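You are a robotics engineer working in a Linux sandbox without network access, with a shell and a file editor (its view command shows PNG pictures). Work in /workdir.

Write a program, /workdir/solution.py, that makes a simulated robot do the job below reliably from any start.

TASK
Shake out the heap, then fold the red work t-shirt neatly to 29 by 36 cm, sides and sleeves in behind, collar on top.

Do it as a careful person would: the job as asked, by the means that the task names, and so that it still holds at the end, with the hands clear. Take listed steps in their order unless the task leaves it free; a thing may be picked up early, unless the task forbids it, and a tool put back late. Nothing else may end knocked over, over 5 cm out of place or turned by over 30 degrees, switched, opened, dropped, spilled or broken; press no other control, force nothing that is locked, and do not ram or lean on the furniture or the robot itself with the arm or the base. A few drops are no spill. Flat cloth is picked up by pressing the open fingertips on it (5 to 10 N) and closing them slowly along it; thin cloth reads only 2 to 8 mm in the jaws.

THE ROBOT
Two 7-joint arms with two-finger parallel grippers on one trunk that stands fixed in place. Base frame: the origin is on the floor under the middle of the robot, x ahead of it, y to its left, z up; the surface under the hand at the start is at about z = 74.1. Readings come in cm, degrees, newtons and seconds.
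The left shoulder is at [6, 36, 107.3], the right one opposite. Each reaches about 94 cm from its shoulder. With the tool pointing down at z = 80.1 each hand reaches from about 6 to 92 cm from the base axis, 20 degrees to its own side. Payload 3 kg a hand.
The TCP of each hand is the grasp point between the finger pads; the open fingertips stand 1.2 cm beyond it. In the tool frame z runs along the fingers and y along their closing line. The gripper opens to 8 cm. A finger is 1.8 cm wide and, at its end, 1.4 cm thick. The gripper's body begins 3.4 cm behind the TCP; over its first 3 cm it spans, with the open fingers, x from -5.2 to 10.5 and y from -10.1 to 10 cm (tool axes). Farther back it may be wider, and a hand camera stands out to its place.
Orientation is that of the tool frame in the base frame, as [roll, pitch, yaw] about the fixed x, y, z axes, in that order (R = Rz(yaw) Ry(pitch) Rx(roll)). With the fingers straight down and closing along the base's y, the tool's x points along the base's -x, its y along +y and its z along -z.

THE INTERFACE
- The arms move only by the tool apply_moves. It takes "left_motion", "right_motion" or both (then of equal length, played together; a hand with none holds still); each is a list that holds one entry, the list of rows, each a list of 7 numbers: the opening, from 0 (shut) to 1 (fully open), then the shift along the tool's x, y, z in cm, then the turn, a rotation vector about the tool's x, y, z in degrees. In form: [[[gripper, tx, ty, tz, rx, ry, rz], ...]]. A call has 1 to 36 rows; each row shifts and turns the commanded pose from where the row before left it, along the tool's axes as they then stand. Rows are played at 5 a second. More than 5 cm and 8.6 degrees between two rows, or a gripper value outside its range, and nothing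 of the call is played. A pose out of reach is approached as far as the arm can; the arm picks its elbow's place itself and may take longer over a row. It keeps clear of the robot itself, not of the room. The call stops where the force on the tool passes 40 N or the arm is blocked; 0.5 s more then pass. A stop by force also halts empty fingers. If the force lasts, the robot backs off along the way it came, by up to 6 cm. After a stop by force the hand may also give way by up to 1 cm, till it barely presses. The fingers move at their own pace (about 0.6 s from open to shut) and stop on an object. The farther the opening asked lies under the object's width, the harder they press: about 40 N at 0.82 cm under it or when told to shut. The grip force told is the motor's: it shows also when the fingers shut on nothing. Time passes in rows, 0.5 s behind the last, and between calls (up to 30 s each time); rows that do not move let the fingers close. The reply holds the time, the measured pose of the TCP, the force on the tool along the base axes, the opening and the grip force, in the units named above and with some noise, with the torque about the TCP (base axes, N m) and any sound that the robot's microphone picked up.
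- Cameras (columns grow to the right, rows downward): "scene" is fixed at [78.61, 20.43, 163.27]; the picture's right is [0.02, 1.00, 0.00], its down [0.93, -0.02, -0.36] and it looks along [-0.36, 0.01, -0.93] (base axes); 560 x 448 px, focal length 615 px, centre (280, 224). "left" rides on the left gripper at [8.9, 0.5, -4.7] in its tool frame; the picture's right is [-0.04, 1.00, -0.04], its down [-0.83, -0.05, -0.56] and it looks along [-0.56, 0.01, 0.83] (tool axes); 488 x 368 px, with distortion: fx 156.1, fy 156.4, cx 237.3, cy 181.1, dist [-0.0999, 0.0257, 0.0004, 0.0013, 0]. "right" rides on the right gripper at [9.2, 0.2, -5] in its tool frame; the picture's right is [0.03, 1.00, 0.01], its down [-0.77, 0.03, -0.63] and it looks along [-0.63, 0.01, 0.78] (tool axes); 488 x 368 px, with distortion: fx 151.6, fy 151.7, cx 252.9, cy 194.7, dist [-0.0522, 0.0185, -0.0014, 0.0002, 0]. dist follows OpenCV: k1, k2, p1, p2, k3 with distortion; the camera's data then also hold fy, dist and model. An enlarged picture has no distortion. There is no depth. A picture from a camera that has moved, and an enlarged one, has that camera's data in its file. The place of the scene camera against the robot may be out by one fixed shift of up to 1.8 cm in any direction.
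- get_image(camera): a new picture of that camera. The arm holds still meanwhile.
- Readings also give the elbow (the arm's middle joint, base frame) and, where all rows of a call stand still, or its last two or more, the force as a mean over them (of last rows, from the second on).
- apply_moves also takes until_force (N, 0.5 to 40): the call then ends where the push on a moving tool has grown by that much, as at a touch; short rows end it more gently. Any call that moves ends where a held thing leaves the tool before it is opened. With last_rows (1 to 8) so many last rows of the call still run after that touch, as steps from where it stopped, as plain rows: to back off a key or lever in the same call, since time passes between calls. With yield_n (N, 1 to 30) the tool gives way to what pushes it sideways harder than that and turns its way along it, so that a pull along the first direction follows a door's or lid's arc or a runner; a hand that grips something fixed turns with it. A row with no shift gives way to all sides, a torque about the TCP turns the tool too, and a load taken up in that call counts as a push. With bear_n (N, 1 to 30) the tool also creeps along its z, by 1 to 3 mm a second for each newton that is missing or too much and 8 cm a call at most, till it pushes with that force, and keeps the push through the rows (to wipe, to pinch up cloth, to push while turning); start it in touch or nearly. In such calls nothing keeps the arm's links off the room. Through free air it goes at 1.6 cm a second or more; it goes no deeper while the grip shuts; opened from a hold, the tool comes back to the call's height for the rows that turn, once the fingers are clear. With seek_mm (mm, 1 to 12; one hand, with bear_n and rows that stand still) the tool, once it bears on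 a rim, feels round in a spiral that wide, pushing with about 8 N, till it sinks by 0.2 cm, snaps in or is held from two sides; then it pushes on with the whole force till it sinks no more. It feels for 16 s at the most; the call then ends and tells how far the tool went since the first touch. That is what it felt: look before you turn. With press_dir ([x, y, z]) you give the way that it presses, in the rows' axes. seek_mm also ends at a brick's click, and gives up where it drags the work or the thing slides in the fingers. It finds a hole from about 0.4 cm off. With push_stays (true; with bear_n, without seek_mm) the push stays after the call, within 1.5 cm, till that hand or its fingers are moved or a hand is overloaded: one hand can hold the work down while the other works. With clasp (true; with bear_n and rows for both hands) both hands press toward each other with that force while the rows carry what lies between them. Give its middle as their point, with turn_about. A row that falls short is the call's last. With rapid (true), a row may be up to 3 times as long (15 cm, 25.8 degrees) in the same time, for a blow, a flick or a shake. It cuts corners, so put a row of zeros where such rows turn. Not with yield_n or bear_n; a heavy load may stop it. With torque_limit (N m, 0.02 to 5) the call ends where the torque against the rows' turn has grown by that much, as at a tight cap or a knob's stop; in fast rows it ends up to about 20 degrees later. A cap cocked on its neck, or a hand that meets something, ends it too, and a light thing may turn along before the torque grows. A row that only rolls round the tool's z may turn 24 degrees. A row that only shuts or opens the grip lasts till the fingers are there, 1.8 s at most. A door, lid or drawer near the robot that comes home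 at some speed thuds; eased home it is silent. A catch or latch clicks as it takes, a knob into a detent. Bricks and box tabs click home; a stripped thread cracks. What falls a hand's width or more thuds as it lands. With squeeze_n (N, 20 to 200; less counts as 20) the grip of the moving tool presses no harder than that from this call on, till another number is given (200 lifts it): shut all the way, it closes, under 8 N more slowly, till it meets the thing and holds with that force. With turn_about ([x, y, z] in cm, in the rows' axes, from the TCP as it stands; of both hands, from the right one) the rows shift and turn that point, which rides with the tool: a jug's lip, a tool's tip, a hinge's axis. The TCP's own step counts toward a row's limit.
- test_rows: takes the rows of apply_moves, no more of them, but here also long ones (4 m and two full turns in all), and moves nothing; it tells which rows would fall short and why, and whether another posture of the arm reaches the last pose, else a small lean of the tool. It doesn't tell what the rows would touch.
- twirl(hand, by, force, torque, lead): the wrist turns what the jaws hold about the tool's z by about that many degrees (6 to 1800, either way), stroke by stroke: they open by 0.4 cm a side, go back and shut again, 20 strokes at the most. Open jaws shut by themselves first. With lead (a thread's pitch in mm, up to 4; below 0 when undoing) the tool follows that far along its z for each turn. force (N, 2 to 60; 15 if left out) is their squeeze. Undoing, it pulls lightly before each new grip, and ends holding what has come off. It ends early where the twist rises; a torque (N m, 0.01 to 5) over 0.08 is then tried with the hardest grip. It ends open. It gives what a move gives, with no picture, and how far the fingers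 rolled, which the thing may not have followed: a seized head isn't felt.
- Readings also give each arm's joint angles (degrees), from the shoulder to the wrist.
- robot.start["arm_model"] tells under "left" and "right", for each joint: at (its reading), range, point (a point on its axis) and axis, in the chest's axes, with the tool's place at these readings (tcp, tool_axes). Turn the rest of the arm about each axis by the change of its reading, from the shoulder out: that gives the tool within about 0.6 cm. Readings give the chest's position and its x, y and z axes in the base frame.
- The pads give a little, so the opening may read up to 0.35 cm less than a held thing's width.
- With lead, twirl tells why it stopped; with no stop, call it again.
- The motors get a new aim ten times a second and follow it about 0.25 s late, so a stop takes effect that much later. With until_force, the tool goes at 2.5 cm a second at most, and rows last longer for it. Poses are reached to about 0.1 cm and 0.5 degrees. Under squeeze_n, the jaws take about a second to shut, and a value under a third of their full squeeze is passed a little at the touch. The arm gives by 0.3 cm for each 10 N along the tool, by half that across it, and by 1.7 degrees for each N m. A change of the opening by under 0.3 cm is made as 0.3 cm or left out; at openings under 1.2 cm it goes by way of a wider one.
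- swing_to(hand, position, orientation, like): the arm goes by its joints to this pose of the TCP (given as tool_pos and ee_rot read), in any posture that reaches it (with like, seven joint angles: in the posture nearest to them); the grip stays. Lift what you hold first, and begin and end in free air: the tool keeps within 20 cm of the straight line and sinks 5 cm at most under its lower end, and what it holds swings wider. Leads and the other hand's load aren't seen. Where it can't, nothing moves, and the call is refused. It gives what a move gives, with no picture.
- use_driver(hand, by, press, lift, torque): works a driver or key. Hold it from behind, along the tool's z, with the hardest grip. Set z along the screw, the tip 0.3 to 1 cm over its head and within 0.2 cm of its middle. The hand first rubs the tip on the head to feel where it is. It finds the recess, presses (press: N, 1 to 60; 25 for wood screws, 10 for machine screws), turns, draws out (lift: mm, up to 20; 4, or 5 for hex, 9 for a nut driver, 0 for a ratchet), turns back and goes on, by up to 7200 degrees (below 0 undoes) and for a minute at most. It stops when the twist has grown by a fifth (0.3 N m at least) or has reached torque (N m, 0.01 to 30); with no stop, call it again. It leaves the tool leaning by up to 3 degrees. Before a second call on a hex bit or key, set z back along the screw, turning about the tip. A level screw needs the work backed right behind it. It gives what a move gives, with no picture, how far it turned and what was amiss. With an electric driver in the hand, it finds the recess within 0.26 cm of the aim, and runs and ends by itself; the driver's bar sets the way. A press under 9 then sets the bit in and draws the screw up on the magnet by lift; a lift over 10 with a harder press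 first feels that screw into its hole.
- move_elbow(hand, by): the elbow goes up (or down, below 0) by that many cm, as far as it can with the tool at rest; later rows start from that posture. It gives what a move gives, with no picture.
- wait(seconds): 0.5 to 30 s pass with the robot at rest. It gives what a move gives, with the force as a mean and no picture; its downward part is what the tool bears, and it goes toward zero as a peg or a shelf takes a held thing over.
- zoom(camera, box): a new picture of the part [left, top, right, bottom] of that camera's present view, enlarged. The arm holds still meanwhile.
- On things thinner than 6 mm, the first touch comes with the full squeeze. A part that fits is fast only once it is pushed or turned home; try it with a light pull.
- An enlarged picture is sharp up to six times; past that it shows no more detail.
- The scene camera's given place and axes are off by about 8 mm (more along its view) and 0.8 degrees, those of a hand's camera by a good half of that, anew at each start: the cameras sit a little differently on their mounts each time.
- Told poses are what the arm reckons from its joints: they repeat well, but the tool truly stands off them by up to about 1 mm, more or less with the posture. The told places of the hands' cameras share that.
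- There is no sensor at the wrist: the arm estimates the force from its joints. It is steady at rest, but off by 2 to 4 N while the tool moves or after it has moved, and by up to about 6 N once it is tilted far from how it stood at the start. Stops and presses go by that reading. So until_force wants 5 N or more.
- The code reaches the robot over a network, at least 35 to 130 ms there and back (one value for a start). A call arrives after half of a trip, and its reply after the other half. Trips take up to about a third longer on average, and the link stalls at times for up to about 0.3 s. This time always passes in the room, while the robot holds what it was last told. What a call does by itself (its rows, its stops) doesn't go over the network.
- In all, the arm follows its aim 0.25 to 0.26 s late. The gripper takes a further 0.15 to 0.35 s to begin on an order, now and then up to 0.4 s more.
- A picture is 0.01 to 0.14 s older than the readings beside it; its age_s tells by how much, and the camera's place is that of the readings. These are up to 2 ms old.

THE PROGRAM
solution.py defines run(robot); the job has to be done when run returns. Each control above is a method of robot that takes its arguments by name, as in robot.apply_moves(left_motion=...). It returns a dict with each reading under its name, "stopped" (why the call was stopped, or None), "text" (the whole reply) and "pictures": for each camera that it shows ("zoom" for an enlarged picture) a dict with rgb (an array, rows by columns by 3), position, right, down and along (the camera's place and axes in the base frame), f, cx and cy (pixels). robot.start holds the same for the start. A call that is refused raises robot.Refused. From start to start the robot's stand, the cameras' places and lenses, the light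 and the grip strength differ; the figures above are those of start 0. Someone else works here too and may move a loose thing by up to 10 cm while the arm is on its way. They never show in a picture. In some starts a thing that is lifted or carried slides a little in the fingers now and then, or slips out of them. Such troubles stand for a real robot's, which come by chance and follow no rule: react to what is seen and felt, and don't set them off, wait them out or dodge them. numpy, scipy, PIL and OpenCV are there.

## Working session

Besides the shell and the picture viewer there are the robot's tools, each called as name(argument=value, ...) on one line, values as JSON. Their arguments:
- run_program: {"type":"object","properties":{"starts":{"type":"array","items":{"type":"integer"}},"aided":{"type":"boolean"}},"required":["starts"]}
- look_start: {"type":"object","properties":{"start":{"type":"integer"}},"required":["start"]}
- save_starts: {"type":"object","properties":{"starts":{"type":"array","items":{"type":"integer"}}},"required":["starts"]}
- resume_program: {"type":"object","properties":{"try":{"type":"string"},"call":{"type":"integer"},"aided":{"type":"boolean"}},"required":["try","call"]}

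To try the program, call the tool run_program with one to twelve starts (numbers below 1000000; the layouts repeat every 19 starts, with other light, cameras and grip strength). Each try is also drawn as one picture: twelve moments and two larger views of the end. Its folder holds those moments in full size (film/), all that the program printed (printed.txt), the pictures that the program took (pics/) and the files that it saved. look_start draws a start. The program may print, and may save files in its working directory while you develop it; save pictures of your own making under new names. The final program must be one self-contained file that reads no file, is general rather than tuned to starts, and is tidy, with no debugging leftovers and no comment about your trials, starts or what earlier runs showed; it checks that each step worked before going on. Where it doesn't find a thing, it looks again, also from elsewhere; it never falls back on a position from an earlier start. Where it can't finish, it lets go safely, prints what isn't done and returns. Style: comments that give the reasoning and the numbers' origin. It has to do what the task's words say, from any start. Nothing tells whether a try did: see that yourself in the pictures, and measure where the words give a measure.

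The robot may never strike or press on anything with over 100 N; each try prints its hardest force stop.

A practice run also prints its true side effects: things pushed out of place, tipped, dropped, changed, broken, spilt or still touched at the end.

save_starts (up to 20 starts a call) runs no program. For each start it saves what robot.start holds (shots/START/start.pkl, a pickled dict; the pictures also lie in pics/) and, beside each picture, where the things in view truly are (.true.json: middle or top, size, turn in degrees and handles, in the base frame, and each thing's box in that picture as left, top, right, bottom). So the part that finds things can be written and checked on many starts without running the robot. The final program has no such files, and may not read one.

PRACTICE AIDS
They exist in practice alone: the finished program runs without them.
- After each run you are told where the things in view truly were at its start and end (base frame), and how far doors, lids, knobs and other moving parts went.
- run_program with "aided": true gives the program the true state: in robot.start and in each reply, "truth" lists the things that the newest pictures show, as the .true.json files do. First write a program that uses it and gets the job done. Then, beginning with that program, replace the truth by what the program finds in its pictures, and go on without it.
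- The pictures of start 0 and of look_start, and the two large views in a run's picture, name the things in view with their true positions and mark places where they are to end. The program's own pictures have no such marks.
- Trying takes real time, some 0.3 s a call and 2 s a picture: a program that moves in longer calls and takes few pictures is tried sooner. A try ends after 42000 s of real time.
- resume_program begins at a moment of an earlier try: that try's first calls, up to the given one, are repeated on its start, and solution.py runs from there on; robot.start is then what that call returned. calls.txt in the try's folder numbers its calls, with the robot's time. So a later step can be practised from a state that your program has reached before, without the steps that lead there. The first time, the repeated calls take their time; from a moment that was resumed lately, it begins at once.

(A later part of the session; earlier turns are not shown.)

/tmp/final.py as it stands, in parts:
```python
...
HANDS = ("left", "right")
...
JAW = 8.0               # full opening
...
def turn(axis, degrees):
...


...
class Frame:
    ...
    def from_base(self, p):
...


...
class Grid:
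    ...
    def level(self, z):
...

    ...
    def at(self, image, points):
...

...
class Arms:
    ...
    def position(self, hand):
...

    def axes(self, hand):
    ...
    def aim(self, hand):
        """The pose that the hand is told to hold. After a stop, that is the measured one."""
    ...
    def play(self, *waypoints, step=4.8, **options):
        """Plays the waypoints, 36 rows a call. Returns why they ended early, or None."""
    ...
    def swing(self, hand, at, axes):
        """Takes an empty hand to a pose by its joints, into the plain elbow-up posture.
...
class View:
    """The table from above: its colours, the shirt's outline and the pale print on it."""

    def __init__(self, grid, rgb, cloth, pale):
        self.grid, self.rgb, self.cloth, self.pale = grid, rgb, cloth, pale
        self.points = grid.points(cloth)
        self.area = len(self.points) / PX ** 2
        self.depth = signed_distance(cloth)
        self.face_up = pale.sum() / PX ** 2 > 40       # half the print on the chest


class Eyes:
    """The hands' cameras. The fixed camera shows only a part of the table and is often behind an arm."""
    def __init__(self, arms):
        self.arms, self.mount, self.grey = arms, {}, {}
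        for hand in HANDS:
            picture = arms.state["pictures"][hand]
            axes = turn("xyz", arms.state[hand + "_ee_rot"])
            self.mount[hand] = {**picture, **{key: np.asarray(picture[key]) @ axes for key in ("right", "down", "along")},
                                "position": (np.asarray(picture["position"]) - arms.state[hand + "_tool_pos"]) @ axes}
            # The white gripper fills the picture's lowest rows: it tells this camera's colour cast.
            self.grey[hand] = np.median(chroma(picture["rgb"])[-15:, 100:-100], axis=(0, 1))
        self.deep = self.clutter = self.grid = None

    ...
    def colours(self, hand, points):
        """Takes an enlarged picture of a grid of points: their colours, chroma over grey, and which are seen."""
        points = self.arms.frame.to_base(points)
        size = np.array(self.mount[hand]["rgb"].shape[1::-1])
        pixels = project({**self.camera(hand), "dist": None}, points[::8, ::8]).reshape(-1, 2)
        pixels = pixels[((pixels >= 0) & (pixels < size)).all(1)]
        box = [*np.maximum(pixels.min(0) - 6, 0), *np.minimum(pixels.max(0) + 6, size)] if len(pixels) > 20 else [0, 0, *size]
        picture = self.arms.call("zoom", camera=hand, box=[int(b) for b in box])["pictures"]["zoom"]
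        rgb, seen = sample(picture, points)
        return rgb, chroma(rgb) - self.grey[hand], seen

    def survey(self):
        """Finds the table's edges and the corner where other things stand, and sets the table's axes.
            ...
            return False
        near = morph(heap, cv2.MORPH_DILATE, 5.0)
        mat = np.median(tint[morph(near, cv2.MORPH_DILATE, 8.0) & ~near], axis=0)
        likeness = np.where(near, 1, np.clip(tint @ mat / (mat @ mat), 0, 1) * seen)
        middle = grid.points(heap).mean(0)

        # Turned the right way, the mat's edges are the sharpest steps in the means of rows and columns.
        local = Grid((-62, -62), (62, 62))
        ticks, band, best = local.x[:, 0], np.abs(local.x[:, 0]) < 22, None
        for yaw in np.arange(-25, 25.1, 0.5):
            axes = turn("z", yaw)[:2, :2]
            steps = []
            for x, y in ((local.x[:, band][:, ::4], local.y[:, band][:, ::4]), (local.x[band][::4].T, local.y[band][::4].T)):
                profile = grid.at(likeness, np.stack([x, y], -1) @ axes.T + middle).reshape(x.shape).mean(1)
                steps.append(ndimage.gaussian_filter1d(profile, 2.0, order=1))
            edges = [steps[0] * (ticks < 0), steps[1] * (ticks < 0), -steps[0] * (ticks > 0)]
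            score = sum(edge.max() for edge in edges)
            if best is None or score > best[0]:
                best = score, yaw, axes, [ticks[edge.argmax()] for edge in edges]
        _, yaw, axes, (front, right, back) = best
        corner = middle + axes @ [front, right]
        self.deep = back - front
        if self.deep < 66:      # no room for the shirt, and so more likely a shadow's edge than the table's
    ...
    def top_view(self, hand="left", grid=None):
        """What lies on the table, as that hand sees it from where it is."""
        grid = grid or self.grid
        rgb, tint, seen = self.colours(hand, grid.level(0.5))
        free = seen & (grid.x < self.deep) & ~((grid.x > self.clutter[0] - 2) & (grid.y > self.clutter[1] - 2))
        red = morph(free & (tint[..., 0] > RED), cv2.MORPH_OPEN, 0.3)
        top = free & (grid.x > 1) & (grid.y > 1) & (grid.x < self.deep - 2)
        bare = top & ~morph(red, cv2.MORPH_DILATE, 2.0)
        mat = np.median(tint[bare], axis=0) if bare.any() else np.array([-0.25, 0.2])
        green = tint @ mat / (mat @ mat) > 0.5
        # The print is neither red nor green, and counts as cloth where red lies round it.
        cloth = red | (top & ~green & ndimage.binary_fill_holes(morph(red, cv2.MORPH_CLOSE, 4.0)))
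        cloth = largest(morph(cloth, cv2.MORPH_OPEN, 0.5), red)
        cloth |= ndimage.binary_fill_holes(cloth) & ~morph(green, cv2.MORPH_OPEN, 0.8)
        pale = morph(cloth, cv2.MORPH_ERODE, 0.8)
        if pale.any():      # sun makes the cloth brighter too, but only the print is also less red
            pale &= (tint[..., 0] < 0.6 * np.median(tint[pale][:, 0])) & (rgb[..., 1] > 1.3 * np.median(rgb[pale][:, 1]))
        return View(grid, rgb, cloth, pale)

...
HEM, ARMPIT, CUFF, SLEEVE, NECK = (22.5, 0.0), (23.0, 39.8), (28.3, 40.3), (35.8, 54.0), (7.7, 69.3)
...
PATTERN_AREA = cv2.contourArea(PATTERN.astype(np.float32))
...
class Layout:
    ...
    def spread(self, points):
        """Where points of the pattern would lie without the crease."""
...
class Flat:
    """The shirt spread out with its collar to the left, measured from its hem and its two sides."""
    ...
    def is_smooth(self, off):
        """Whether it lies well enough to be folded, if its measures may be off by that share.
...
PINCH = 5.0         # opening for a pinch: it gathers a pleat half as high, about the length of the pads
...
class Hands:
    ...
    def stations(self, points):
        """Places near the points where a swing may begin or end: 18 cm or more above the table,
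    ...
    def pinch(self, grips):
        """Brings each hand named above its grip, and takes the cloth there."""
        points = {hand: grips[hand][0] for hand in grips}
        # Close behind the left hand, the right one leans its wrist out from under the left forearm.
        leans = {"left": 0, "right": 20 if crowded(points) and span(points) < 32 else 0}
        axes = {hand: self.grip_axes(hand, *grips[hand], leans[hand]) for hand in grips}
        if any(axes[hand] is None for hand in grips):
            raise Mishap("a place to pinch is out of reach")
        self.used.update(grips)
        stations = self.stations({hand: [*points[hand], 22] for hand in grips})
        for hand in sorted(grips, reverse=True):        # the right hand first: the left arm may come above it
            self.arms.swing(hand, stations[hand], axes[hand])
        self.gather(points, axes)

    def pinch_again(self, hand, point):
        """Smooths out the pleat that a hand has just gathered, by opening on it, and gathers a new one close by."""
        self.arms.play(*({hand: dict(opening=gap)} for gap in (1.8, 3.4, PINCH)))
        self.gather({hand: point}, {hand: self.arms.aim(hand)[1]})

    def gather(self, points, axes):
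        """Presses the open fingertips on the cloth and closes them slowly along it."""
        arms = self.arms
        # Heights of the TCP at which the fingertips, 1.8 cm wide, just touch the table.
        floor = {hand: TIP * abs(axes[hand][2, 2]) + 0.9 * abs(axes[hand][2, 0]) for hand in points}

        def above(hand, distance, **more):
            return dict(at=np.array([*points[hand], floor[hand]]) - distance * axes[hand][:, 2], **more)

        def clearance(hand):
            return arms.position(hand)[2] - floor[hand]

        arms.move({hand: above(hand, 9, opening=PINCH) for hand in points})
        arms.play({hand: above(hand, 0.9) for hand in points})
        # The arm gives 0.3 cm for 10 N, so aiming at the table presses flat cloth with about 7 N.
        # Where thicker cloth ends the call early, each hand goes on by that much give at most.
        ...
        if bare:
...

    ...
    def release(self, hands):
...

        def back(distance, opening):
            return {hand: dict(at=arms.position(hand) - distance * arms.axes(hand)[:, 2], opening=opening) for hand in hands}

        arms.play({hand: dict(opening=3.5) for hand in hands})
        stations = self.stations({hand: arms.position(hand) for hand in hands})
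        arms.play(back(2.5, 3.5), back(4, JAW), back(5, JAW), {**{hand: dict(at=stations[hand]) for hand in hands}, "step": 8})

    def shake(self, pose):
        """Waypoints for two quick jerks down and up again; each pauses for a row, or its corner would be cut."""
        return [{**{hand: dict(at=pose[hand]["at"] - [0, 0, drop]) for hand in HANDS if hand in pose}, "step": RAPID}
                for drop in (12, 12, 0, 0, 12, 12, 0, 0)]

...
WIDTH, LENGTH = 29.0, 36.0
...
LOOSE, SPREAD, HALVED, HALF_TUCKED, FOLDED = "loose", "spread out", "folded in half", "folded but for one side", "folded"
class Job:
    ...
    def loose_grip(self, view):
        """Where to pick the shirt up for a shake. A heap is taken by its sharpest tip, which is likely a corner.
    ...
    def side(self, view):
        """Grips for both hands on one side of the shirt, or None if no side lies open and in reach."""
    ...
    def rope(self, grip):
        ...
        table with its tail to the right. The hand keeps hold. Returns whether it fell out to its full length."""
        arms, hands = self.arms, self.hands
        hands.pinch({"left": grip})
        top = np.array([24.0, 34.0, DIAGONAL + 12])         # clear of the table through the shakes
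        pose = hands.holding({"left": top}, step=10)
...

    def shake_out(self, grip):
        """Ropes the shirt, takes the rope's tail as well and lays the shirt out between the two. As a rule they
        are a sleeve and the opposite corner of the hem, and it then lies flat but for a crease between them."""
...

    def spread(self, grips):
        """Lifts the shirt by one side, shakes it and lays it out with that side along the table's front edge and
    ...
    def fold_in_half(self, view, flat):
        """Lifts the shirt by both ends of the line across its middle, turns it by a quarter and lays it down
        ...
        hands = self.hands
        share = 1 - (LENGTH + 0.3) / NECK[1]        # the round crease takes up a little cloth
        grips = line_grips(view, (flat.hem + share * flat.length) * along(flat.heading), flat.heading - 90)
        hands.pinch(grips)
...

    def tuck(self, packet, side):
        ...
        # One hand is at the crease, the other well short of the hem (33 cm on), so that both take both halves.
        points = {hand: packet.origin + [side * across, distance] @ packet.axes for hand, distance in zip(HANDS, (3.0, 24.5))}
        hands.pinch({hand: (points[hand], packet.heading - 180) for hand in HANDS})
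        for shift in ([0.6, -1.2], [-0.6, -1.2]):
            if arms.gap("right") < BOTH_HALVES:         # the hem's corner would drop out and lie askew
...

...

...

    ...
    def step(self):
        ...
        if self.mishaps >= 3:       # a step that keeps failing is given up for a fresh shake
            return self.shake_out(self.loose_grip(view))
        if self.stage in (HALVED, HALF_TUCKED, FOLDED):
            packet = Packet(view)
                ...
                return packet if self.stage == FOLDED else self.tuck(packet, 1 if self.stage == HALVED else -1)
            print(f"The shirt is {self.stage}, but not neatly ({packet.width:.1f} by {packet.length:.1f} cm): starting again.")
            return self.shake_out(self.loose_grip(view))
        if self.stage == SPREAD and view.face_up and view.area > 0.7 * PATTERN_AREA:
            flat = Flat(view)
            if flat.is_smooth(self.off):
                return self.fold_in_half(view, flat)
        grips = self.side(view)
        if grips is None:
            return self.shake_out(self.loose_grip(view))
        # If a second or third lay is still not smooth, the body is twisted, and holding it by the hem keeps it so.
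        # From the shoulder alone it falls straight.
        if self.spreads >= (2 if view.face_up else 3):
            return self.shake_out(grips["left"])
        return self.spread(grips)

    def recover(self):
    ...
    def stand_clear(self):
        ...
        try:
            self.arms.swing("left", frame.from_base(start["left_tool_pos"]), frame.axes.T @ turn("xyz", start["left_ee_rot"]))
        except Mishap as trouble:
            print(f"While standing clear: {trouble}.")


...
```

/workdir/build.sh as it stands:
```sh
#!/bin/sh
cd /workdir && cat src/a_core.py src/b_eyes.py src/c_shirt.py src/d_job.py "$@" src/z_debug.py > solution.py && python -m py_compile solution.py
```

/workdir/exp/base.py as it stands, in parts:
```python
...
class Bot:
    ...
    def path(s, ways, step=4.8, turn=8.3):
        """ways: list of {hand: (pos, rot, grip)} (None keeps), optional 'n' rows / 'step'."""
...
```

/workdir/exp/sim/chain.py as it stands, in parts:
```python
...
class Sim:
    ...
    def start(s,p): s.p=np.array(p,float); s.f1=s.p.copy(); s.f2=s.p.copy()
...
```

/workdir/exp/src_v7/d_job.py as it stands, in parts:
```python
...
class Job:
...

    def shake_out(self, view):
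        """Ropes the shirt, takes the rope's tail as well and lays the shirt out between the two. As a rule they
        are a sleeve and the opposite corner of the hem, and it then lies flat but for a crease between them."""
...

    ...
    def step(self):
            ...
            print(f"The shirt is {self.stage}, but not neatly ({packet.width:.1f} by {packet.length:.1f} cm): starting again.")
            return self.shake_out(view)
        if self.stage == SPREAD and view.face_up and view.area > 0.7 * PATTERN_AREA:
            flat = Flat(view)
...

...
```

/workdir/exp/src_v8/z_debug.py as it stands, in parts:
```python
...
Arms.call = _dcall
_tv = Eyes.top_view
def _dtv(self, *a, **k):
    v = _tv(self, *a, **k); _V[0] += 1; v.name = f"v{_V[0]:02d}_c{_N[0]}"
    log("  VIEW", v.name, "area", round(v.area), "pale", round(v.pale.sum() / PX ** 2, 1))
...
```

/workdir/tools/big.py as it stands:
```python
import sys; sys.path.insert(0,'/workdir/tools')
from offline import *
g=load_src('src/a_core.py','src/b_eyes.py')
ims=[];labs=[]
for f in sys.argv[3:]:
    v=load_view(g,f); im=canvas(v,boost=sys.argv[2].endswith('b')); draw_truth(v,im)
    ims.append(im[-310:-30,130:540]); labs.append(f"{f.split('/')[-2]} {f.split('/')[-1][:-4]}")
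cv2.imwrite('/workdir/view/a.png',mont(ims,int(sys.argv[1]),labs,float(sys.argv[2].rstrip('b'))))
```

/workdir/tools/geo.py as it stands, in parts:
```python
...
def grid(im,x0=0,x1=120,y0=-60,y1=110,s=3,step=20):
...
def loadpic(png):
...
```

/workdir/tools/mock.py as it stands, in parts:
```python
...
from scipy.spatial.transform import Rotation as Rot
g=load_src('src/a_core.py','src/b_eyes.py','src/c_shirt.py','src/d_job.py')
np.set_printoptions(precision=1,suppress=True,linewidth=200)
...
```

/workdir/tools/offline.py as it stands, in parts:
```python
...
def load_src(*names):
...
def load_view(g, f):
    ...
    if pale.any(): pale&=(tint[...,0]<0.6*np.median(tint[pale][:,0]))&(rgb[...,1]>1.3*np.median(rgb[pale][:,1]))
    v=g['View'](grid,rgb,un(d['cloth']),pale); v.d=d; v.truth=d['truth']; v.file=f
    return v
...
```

View /workdir/view/a.png

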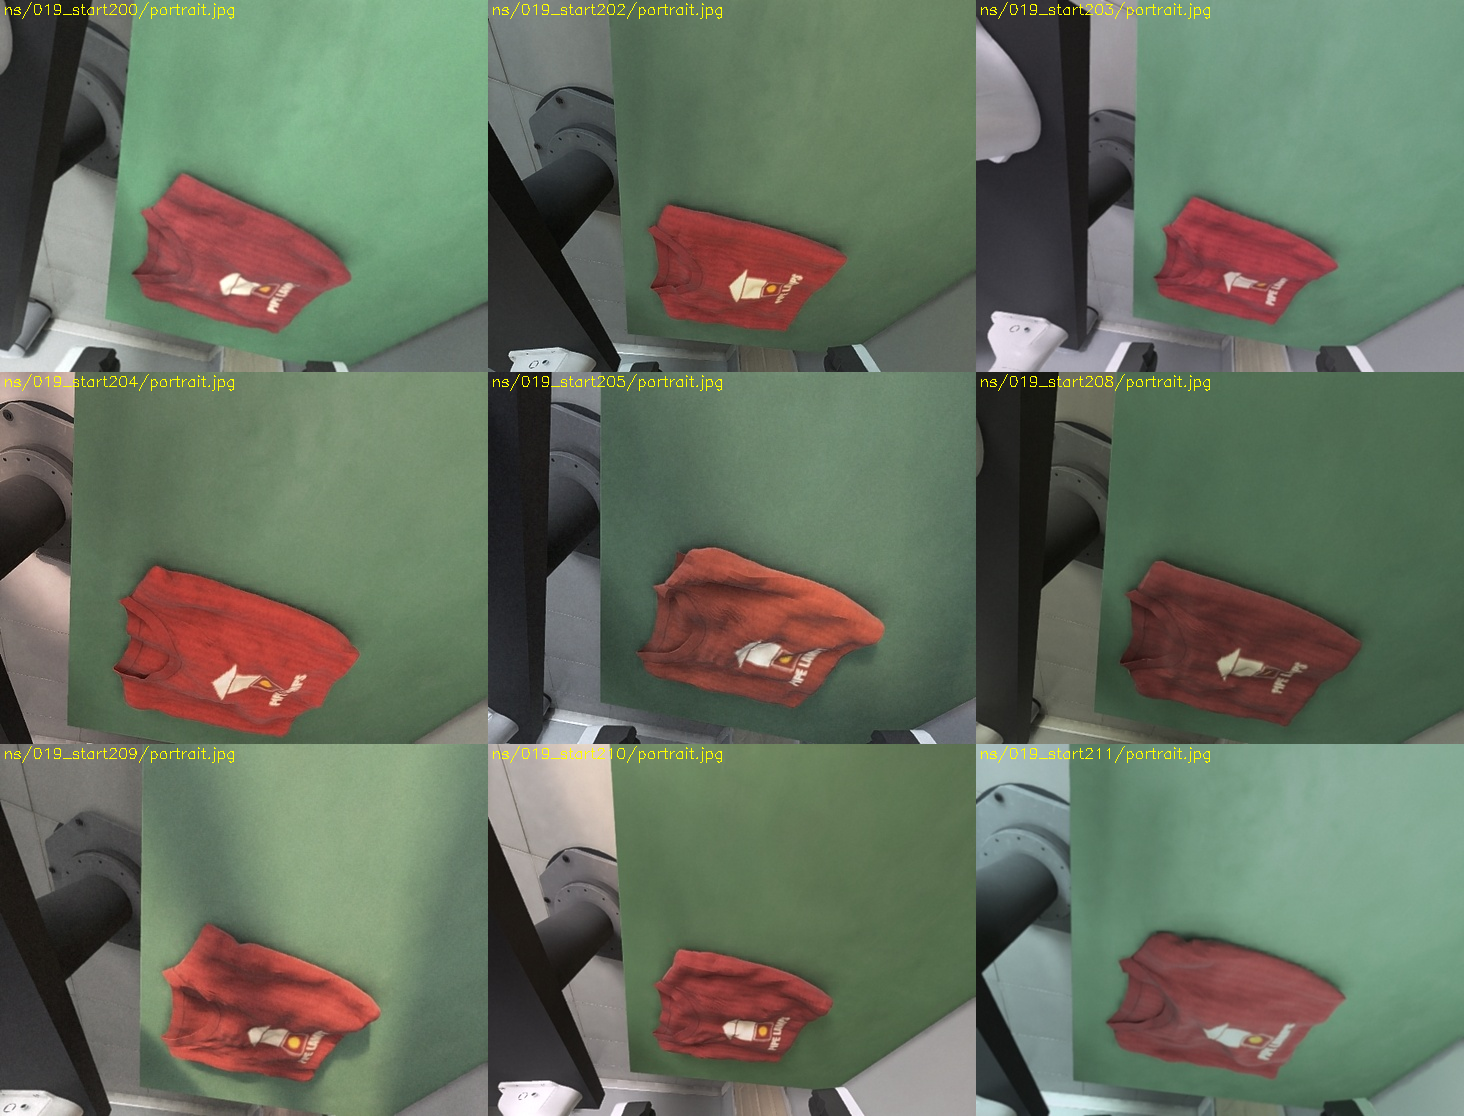

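```bash
cd /workdir && python tools/big.py 4 1.1 runs/019_start203/v1[234]*.pkl runs/019_start210/v09*.pkl runs/019_start211/v0[89]*.pkl runs/019_start211/v1[01]*.pkl; cat tools/tuckgaps.py | head -30; sed -n '/VIEW v09/,/VIEW v10/p' runs/019_start211/log.txt | grep -v "  T " | cut -c1-150 | sed -n 14,48p
```

```text
import sys,re,ast,numpy as np
for d in sys.argv[1:]:
    L=open(d+'/log.txt').read().split('\n')
    for i,l in enumerate(L):
        if l.startswith('ACT tuck'):
            side=int(l.split()[-1]); rec={'l':[], 'r':[]}; T=None; notes=[]
            for m in L[i+1:]:
                if m.startswith('['): who=m.split()[2]; stop='STOP' in m
                if m.startswith('  BARE'): notes.append(m.strip())
                if m.startswith('      T '): T=ast.literal_eval(m[8:])
                k=re.match(r'\s+([lr]) \[(.*?)\] F \[(.*?)\] gap (\S+)',m)
                if k and 'tuck' in who and 'release' not in who:
                    z=float(k[2].split(',')[2]); fz=float(k[3].split(',')[2])
                    if z<2.05 or float(k[4])<2: rec[k[1]].append(f"{z}/{fz:.0f}N"+('S' if stop else '')+(f"/g{k[4]}" if float(k[4])<2 else ''))
                if m.startswith('  PACKET'):
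                    n=[float(x) for x in re.findall(r'-?\d+\.?\d*',m)]
                    c=np.array(T['c'])[1 if side==1 else 0] if T else np.zeros(3)
                    print(d[-3:],f"{side:2d} hem ({n[0]-c[0]:.0f},{side*(c[1]-n[1]):.0f})",'| R',' '.join(rec['r']),'| L',' '.join(rec['l']),notes or ''); break
                if m.startswith('MISHAP'): print(d[-3:],side,m[:90]); break
[143] apply_moves step/tuck/pinch/gather/play [3, 3] {'until_force': 9} t=357.3 real=3829 STOP stopped in row 3 (right hand): the force on the tool ch
      l [38.3, 17.4, 1.8] F [-0.1, -1.4, 0.6] gap 4.98 q [34, 66, 0, 61, -3, 48, 28]
      r [16.6, 17.5, 1.9] F [0.2, -1.6, 4.1] gap 4.98 q [50, 33, -17, 131, -56, 5, 100]
[144] apply_moves step/tuck/pinch/gather/play [1, 1] {} t=358.1 real=3845 
      l [38.2, 17.4, 1.7] F [1.7, -1.4, 4.5] gap 4.98 q [34, 66, 0, 61, -3, 47, 28]
      r [16.6, 17.5, 1.8] F [-0.8, -2.2, 10.8] gap 4.98 q [50, 33, -17, 130, -56, 5, 100]
[145] apply_moves step/tuck/pinch/gather/play [3, 3] {} t=361.8 real=3932 
      l [38.2, 17.4, 1.7] F [0.9, 0.7, 5.6] gap 0.54 q [35, 65, 0, 62, -3, 47, 28]
      r [16.7, 17.4, 1.8] F [0.5, -1.4, 10.6] gap 0.39 q [50, 33, -17, 130, -56, 5, 100]
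  AGAIN 0.39
[146] apply_moves step/tuck/pinch_again/play [3] {} t=364.7 real=4019 
      r [16.7, 17.4, 2.0] F [0.2, -1.2, 0.7] gap 4.95 q [50, 32, -17, 131, -56, 5, 100]
[147] apply_moves tuck/pinch_again/gather/play [2] {} t=365.7 real=4042 
     TEXT ['right hand out of reach, approached as far as the arm can: row 2 (row 2: the arm would meet the other arm; short by 4.3 cm and 0.0 degrees
      r [15.8, 17.6, 5.6] F [1.7, 0.5, -1.7] gap 4.95 q [48, 25, -14, 134, -53, 9, 96]
MISHAP a hand fell short of its aim
[148] apply_moves recover/let_go/release/play [1, 1] {} t=372.3 real=4192 
      l [38.2, 17.4, 1.8] F [0.7, -0.1, 0.6] gap 3.51 q [34, 66, 0, 61, -3, 48, 28]
      r [15.8, 17.6, 5.6] F [1.8, 0.4, -1.5] gap 3.45 q [48, 25, -14, 134, -53, 9, 96]
[149] apply_moves recover/let_go/release/play [6, 6] {'rapid': True} t=374.2 real=4210 
      l [37.1, 31.7, 17.9] F [-0.4, 0.1, -0.4] gap 7.95 q [25, 36, 0, 89, -1, 48, 17]
      r [15.8, -4.3, 18.0] F [3.3, 0.1, -2.1] gap 8.01 q [32, -12, -25, 163, -50, 13, 62]
[150] apply_moves recover/let_go/play [6, 6] {'rapid': True} t=376.8 real=4211 
      l [25.7, 62.0, 34.9] F [0.7, -0.6, -1.1] gap 7.95 q [7, 2, -9, 115, 0, 55, 0]
      r [22.1, 22.0, 35.0] F [1.0, 1.0, -0.4] gap 8.01 q [58, 5, -24, 111, 2, 56, -1]
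[151] swing_to step/look/shed/swing [] {'hand': 'left'} t=378.6 real=4212 
      l [26.0, 62.0, 57.9] F [0.2, -1.6, -1.6] gap 7.95 q [-1, -11, -1, 105, 6, 56, -13]
[152] zoom look/shed/cloth_on/red_in_air [] {'camera': 'left', 'box': [63, 231, 369, 340]} t=378.6 real=4213 
  ONFINGERS left 0.0
[153] swing_to step/look/shed/swing [] {'hand': 'right'} t=381.7 real=4215 
      r [22.0, 22.0, 58.0] F [2.4, -1.5, -1.7] gap 8.01 q [21, -4, 19, 94, -22, 70, 53]
[154] zoom look/shed/cloth_on/red_in_air [] {'camera': 'right', 'box': [111, 215, 367, 312]} t=381.7 real=4216 
  ONFINGERS right 0.0
[155] swing_to step/look/lookouts/park/swing [] {'hand': 'right'} t=386.8 real=4219 
      r [14.8, -30.2, 38.1] F [1.4, -0.4, 0.4] gap 8.01 q [-8, -14, -38, 132, 39, 98, -131]
```

View /workdir/view/a.png

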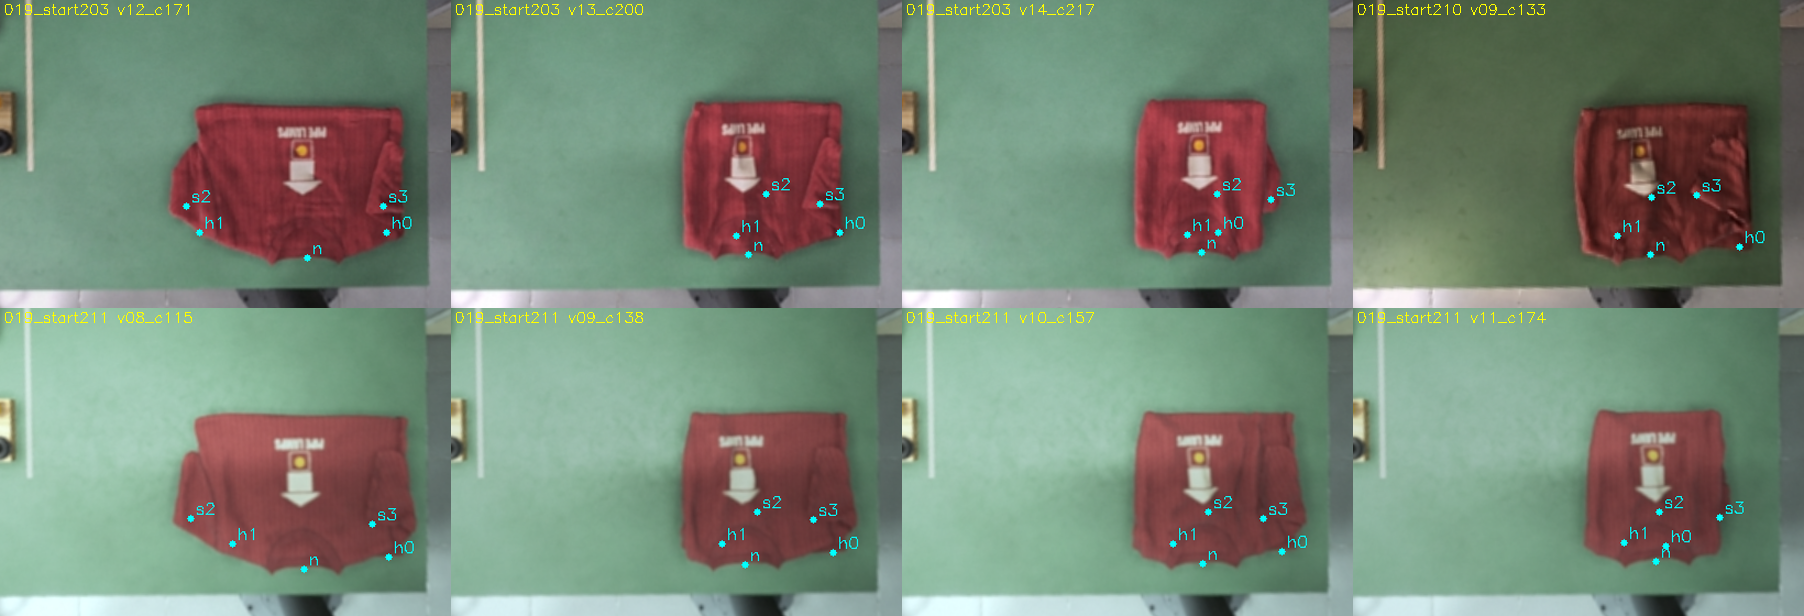

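```bash
cd /workdir && python tools/alllooks.py 6 0.75 runs/019_start204:3:16 runs/019_start203:3:9 runs/019_start203:15:20 runs/019_start200:3:6 runs/019_start209:7:11 runs/019_start201:18:30; grep -A3 "VIEW v08" runs/019_start204/log.txt | cut -c1-150
```

```text
  VIEW v08_c103 area 3140 pale 74.1
  FLAT [ 9.8 85.8 64.2 49.   6.4] 0.935
  FIT [25.9  7.8 83.3  0.9  3.9  1.3] size 0.939 misfit 0.72
  FIT [25.9  7.8 83.3  0.9  3.9  1.3] size 0.939 misfit 0.72
```

View /workdir/view/a.png

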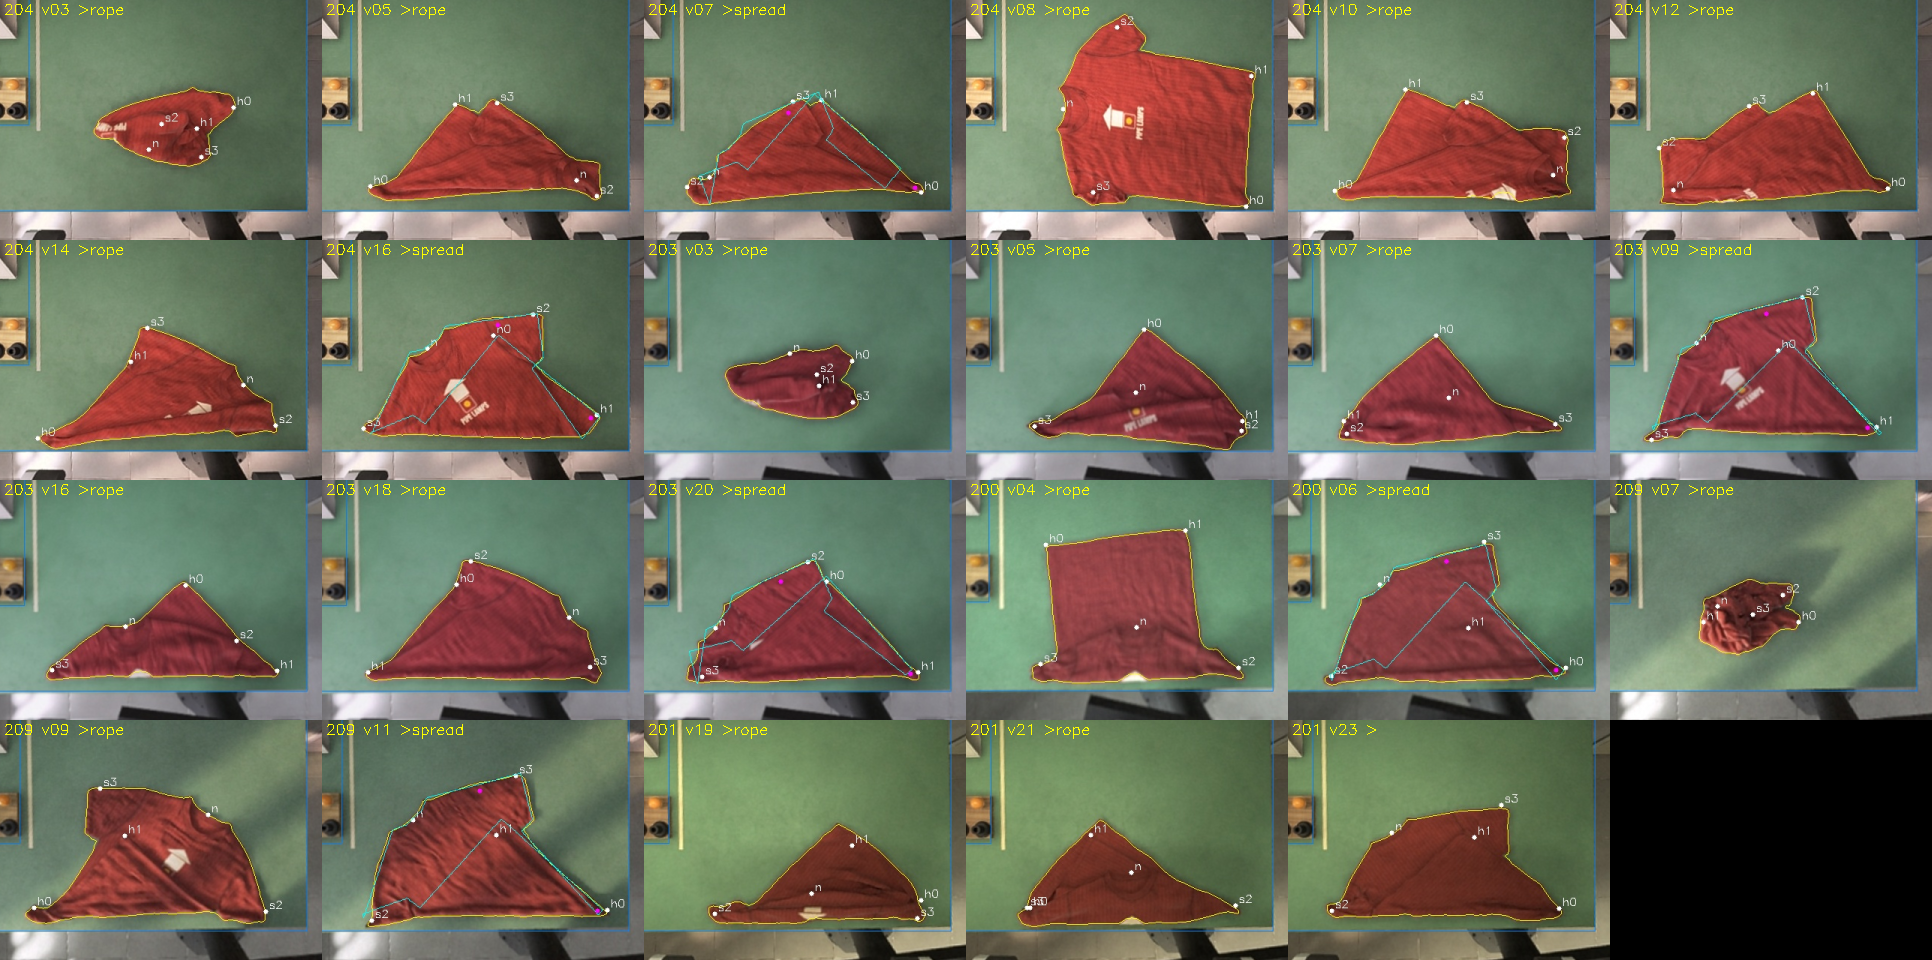

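```bash
cd /workdir && python - <<'EOF'
import re
def sub(path, pairs):
    t=open(path).read()
    for a,b in pairs:
        assert t.count(a)==1,(path,a,t.count(a))
        t=t.replace(a,b)
    open(path,'w').write(t)
sub('src/b_eyes.py',[
('''    """The table from above: its colours, the shirt's outline and the pale print on it."""

    def __init__(self, grid, rgb, cloth, pale):
        self.grid, self.rgb, self.cloth, self.pale = grid, rgb, cloth, pale
''','''    """The table from above: where the shirt lies, and the pale print on it."""

    def __init__(self, grid, cloth, pale):
        self.grid, self.cloth, self.pale = grid, cloth, pale
'''),
('return View(grid, rgb, cloth, pale)','return View(grid, cloth, pale)')])
sub('src/z_debug.py',[
('_tv = Eyes.top_view\n','''_tv = Eyes.top_view; _col = Eyes.colours
def _dcol(self, *a):
    r = _col(self, *a); self.last_rgb = r[0]; return r
Eyes.colours = _dcol
'''),
('v = _tv(self, *a, **k); ','v = _tv(self, *a, **k); v.rgb = self.last_rgb; ')])
sub('tools/offline.py',[("v=g['View'](grid,rgb,un(d['cloth']),pale); ","v=g['View'](grid,un(d['cloth']),pale); v.rgb=rgb; ")])
sub('src/d_job.py',[
('''            self.arms.swing(hand, stations[hand], axes[hand])
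        self.gather(points, axes)
''','''            self.arms.swing(hand, stations[hand], axes[hand])
        self.gather(points, axes, approach=9)           # a heap's height
'''),
('''        self.gather({hand: point}, {hand: self.arms.aim(hand)[1]})

    def gather(self, points, axes):
        """Presses the open fingertips on the cloth and closes them slowly along it."""
''','''        self.gather({hand: point}, {hand: self.arms.aim(hand)[1]}, approach=3)      # the other arm is just above

    def gather(self, points, axes, approach):
        """Comes straight down over the last `approach` cm, presses the open fingertips on the cloth
        and closes them slowly along it."""
'''),
('above(hand, 9, opening=PINCH)','above(hand, approach, opening=PINCH)'),
('''    def shake(self, pose):
        """Waypoints for two quick jerks down and up again; each pauses for a row, or its corner would be cut."""
''','''    @staticmethod
    def shake(pose):
        """Waypoints for two quick jerks down and up again; each pauses for a row, or its corner would be cut."""
'''),
('''    def shake_out(self, grip):
''','''    def shake_out(self, view):
'''),
('''        arms, hands = self.arms, self.hands
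        self.stage, self.shakes, self.spreads = LOOSE, self.shakes + 1, 0
''','''        arms, hands, grip = self.arms, self.hands, self.loose_grip(view)
        self.stage, self.shakes, self.spreads = LOOSE, self.shakes + 1, 0
'''),
('''        share = 1 - (LENGTH + 0.3) / NECK[1]        # the round crease takes up a little cloth
''','''        # The round crease takes up about 1 cm. Laid only once, the shoulders are still gathered by as much.
        share = 1 - (LENGTH + (0.9 if self.spreads > 1 else -0.2)) / NECK[1]
'''),
('''            return self.shake_out(self.loose_grip(view))
        if self.stage in''','''            return self.shake_out(view)
        if self.stage in'''),
('''            print(f"The shirt is {self.stage}, but not neatly ({packet.width:.1f} by {packet.length:.1f} cm): starting again.")
            return self.shake_out(self.loose_grip(view))
        if self.stage == SPREAD and view.face_up and view.area > 0.7 * PATTERN_AREA:
            flat = Flat(view)
            if flat.is_smooth(self.off):
                return self.fold_in_half(view, flat)
        grips = self.side(view)
        if grips is None:
            return self.shake_out(self.loose_grip(view))
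        # If a second or third lay is still not smooth, the body is twisted, and holding it by the hem keeps it so.
        # From the shoulder alone it falls straight.
        if self.spreads >= (2 if view.face_up else 3):
            return self.shake_out(grips["left"])
        return self.spread(grips)
''','''            print(f"Starting again: {self.stage}, the shirt is not neat ({packet.width:.1f} by {packet.length:.1f} cm).")
            return self.shake_out(view)
        # Each lay takes out wrinkles, but its pinches shift the front against the back: more than three do harm.
        grips = self.side(view) if self.spreads < (2 if view.face_up else 3) else None
        if self.stage == SPREAD and view.face_up and view.area > 0.7 * PATTERN_AREA:
            flat = Flat(view)
            # With no further lay to come, 5 percent more will do: a shirt of a smaller size lacks that much area.
            if flat.is_smooth(self.off if grips else self.off + 0.05):
                return self.fold_in_half(view, flat)
        return self.spread(grips) if grips else self.shake_out(view)
'''),
])
EOF
python tools/final.py /tmp/final.py; awk 'length>122{print FILENAME": "FNR": "length}' src/[a-d]*.py; ./build.sh; d=runs/014_start101; python tools/mock.py $d/v02_c10.pkl $d/v04_c36.pkl $d/v06_c66.pkl:0 $d/v07_c82.pkl:1 $d/v08_c95.pkl:2 $d/v09_c108.pkl:3 runs/019_start204/v08_c103.pkl:0 runs/019_start207/v14_c198.pkl:0 runs/019_start206/v07*.pkl | grep -v -e LAY -e BARE -e TAUT
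```

```text
undefined set()
unused names set()
unused attributes set()
lines 1062 longest 127 over 125: 4
src/b_eyes.py: 46: 126
src/b_eyes.py: 70: 125
src/c_shirt.py: 147: 138
src/d_job.py: 181: 125
src/d_job.py: 185: 127
src/d_job.py: 327: 128
src/d_job.py: 437: 126
src/d_job.py: 508: 126
runs/014_start101/v02_c10.pkl sh [-27.8  53.5] [-22.1 -18.3] 0.0
ACT rope
  HANG [24. 34. 92.] L 77.0
ACT stretch
runs/014_start101/v04_c36.pkl sh [-27.8  53.5] [-22.1 -18.3] 0.0
ACT rope
  HANG [24. 34. 92.] L 77.0
ACT stretch
runs/014_start101/v06_c66.pkl sh [-27.8  53.5] [-22.1 -18.3] 0.0
  FLAT [ 8.1 88.9 65.7 46.3  0.9] 0.886
ACT half_fold
runs/014_start101/v07_c82.pkl sh [-27.8  53.5] [-22.1 -18.3] 0.0
  PACKET [40.8 31.1] [179.1  34.8  50.   23.3  25.5] fill 0.9
ACT tuck 1
  AGAIN 0.35
  AGAIN 0.35
runs/014_start101/v08_c95.pkl sh [-27.8  53.5] [-22.1 -18.3] 0.0
  PACKET [41.2 32.4] [179.4  35.   38.9  13.6  25.2] fill 0.92
ACT tuck -1
  AGAIN 0.35
  AGAIN 0.35
runs/014_start101/v09_c108.pkl sh [-27.8  53.5] [-22.1 -18.3] 0.0
  PACKET [41.5 30.5] [180.   34.5  28.4  15.   13.8] fill 0.94
runs/019_start204/v08_c103.pkl sh [-30.2  53.7] [-22.  -17.9] 0.0
  FLAT [ 9.8 85.8 64.2 49.   6.4] 0.935
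ACT half_fold
runs/019_start207/v14_c198.pkl sh [-28.4  54.9] [-19.  -16.5] 0.0
  FLAT [ 7.6 91.8 65.1 44.1  3.1] 0.844
ACT half_fold
runs/019_start206/v07_c97.pkl sh [-18.1  50.9] [-29.4 -20.2] 0.0
ACT rope
  HANG [24. 34. 92.] L 77.0
ACT stretch
```

```bash
cd /workdir && python - <<'EOF'
def sub(path, pairs):
    t=open(path).read()
    for a,b in pairs:
        assert t.count(a)==1,(path,a,t.count(a))
        t=t.replace(a,b)
    open(path,'w').write(t)
sub('src/b_eyes.py',[
('''            self.mount[hand] = {**picture, **{key: np.asarray(picture[key]) @ axes for key in ("right", "down", "along")},
                                "position": (np.asarray(picture["position"]) - arms.state[hand + "_tool_pos"]) @ axes}
''','''            self.mount[hand] = {**picture, **{key: picture[key] @ axes for key in ("right", "down", "along")},
                                "position": np.subtract(picture["position"], arms.state[hand + "_tool_pos"]) @ axes}
'''),
('''        box = [*np.maximum(pixels.min(0) - 6, 0), *np.minimum(pixels.max(0) + 6, size)] if len(pixels) > 20 else [0, 0, *size]
''','''        box = [0, 0, *size]
        if len(pixels) > 20:
            box = [*np.maximum(pixels.min(0) - 6, 0), *np.minimum(pixels.max(0) + 6, size)]
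'''),
('''        ticks, band, best = local.x[:, 0], np.abs(local.x[:, 0]) < 22, None
''','''        ticks, best = local.x[:, 0], None
        cells, band = local.level(0)[..., :2], np.flatnonzero(np.abs(ticks) < 22)[::4]
'''),
('''            for x, y in ((local.x[:, band][:, ::4], local.y[:, band][:, ::4]), (local.x[band][::4].T, local.y[band][::4].T)):
                profile = grid.at(likeness, np.stack([x, y], -1) @ axes.T + middle).reshape(x.shape).mean(1)
''','''            for strip in (cells[:, band], cells[band].swapaxes(0, 1)):      # they cross at the heap
                profile = grid.at(likeness, strip @ axes.T + middle).reshape(len(ticks), -1).mean(1)
'''),
])
sub('src/d_job.py',[
('''            return {hand: dict(at=arms.position(hand) - distance * arms.axes(hand)[:, 2], opening=opening) for hand in hands}
''','''            return {hand: dict(at=arms.position(hand) - distance * arms.axes(hand)[:, 2], opening=opening)
                    for hand in hands}
'''),
('''        arms.play(back(2.5, 3.5), back(4, JAW), back(5, JAW), {**{hand: dict(at=stations[hand]) for hand in hands}, "step": 8})
''','''        arms.play(back(2.5, 3.5), back(4, JAW), back(5, JAW),
                  {**{hand: dict(at=stations[hand]) for hand in hands}, "step": 8})
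'''),
('''        points = {hand: packet.origin + [side * across, distance] @ packet.axes for hand, distance in zip(HANDS, (3.0, 24.5))}
''','''        points = {hand: packet.origin + [side * across, distance] @ packet.axes
                  for hand, distance in zip(HANDS, (3.0, 24.5))}
'''),
('''            self.arms.swing("left", frame.from_base(start["left_tool_pos"]), frame.axes.T @ turn("xyz", start["left_ee_rot"]))
''','''            self.arms.swing("left", frame.from_base(start["left_tool_pos"]),
                            frame.axes.T @ turn("xyz", start["left_ee_rot"]))
'''),
])
EOF
python tools/final.py /tmp/final.py; awk 'length>120{print FILENAME": "FNR": "length}' /tmp/final.py; ls runs/019_start200/pics | head -8; cat tools/geo.py | head -20; head -5 runs/019_start200/calls.txt | cut -c1-250
```

```text
undefined set()
unused names set()
unused attributes set()
lines 1069 longest 122 over 125: 0
/tmp/final.py: 245: 121
/tmp/final.py: 387: 121
/tmp/final.py: 585: 122
/tmp/final.py: 673: 122
/tmp/final.py: 805: 121
/tmp/final.py: 951: 122
/tmp/final.py: 1026: 121
000_left.json
000_left.png
000_right.json
000_right.png
000_scene.json
000_scene.png
004_zoom.json
004_zoom.png
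import numpy as np, cv2, json, pickle
def project(pic, P):
    P=np.asarray(P,float); d=P-np.asarray(pic['position'])
    z=d@np.asarray(pic['along']); zz=np.where(z>1e-3,z,1e-3)
    x=d@np.asarray(pic['right'])/zz; y=d@np.asarray(pic['down'])/zz
    r2=x*x+y*y
    ok=z>1e-3
    if pic.get('dist') is not None:
        k1,k2,p1,p2,k3=pic['dist']
        s=1+k1*r2+k2*r2**2+k3*r2**3
        x,y=x*s+2*p1*x*y+p2*(r2+2*x*x), y*s+p1*(r2+2*y*y)+2*p2*x*y
        ok&=r2<6
    return np.stack([pic['cx']+pic['f']*x, pic['cy']+pic.get('fy',pic['f'])*y],-1), ok
def ortho(pic,z,x0=0,x1=120,y0=-60,y1=110,s=3):
    xs=np.arange(x1,x0,-1/s); ys=np.arange(y1,y0,-1/s)
    X,Y=np.meshgrid(xs,ys,indexing='ij')
    uv,ok=project(pic,np.stack([X,Y,np.full_like(X,z)],-1))
    uv[~ok]=-10
    return cv2.remap(np.ascontiguousarray(pic['rgb']),uv[...,0].astype('f4'),uv[...,1].astype('f4'),cv2.INTER_LINEAR)
def grid(im,x0=0,x1=120,y0=-60,y1=110,s=3,step=20):
1 5.0 s swing_to
2 9.3 s swing_to
3 9.4 s zoom
4 9.9 s zoom
5 13.8 s swing_to
```

```bash
cd /workdir && cat > /tmp/reg.py <<'EOF'
import sys; sys.path.insert(0,'/workdir/tools')
from offline import *
start=pickle.load(open('/workdir/shots/0/start.pkl','rb'))
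for d in sorted(glob.glob('/workdir/runs/019_start*'))[:5]:
    out=[]
    for src in ('exp/src_v8','src'):
        g=load_src(src+'/a_core.py',src+'/b_eyes.py')
        class R:
            class Refused(Exception): pass
            def zoom(s,**k): return dict(pictures=dict(zoom=loadpic(d+'/pics/004_zoom.png')))
        r=R(); r.start=dict(start,pictures={h:loadpic(d+f'/pics/000_{h}.png') for h in ('left','right')})
        a=g['Arms'](r); e=g['Eyes'](a); e.survey(); out.append((a.frame.origin.round(2).tolist(),round(g['heading'](a.frame.axes[:,0]),1),e.deep,e.clutter.round(1).tolist()))
    print(out[0]==out[1],out[1])
EOF
python /tmp/reg.py && cp -r src exp/src_v9 && python tools/final.py; tail -22 solution.py
```

```text
True ([33.09, -10.6, 74.1], 12.5, np.float64(78.5), [29.5, 94.5])
True ([25.26, -17.35, 74.1], -8.0, np.float64(78.0), [29.0, 93.9])
True ([26.72, -20.47, 74.1], -9.5, np.float64(77.25), [28.7, 92.9])
True ([32.94, -11.91, 74.1], 7.0, np.float64(77.75), [28.5, 94.1])
True ([29.89, -20.74, 74.1], -6.5, np.float64(77.0), [28.7, 92.7])
undefined set()
unused names set()
unused attributes set()
lines 1069 longest 122 over 125: 0
        start, frame = self.arms.robot.start, self.arms.frame
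        try:
            self.arms.swing("left", frame.from_base(start["left_tool_pos"]),
                            frame.axes.T @ turn("xyz", start["left_ee_rot"]))
        except Mishap as trouble:
            print(f"While standing clear: {trouble}.")


def run(robot):
    job, packet = Job(robot), None
    while not packet and job.steps < MOST_STEPS and job.mishaps < 8:
        try:
            packet = job.step()
            job.mishaps = 0
        except Mishap as trouble:
            print(f"Letting go and looking again: {trouble}.")
            job.recover()
    job.stand_clear()
    if packet:
        print(f"The shirt is folded, collar on top, to {packet.width:.1f} by {packet.length:.1f} cm.")
    else:
        print(f"Not done: the shirt is not neatly folded to {WIDTH:.0f} by {LENGTH:.0f} cm. It is left {job.stage}.")
```

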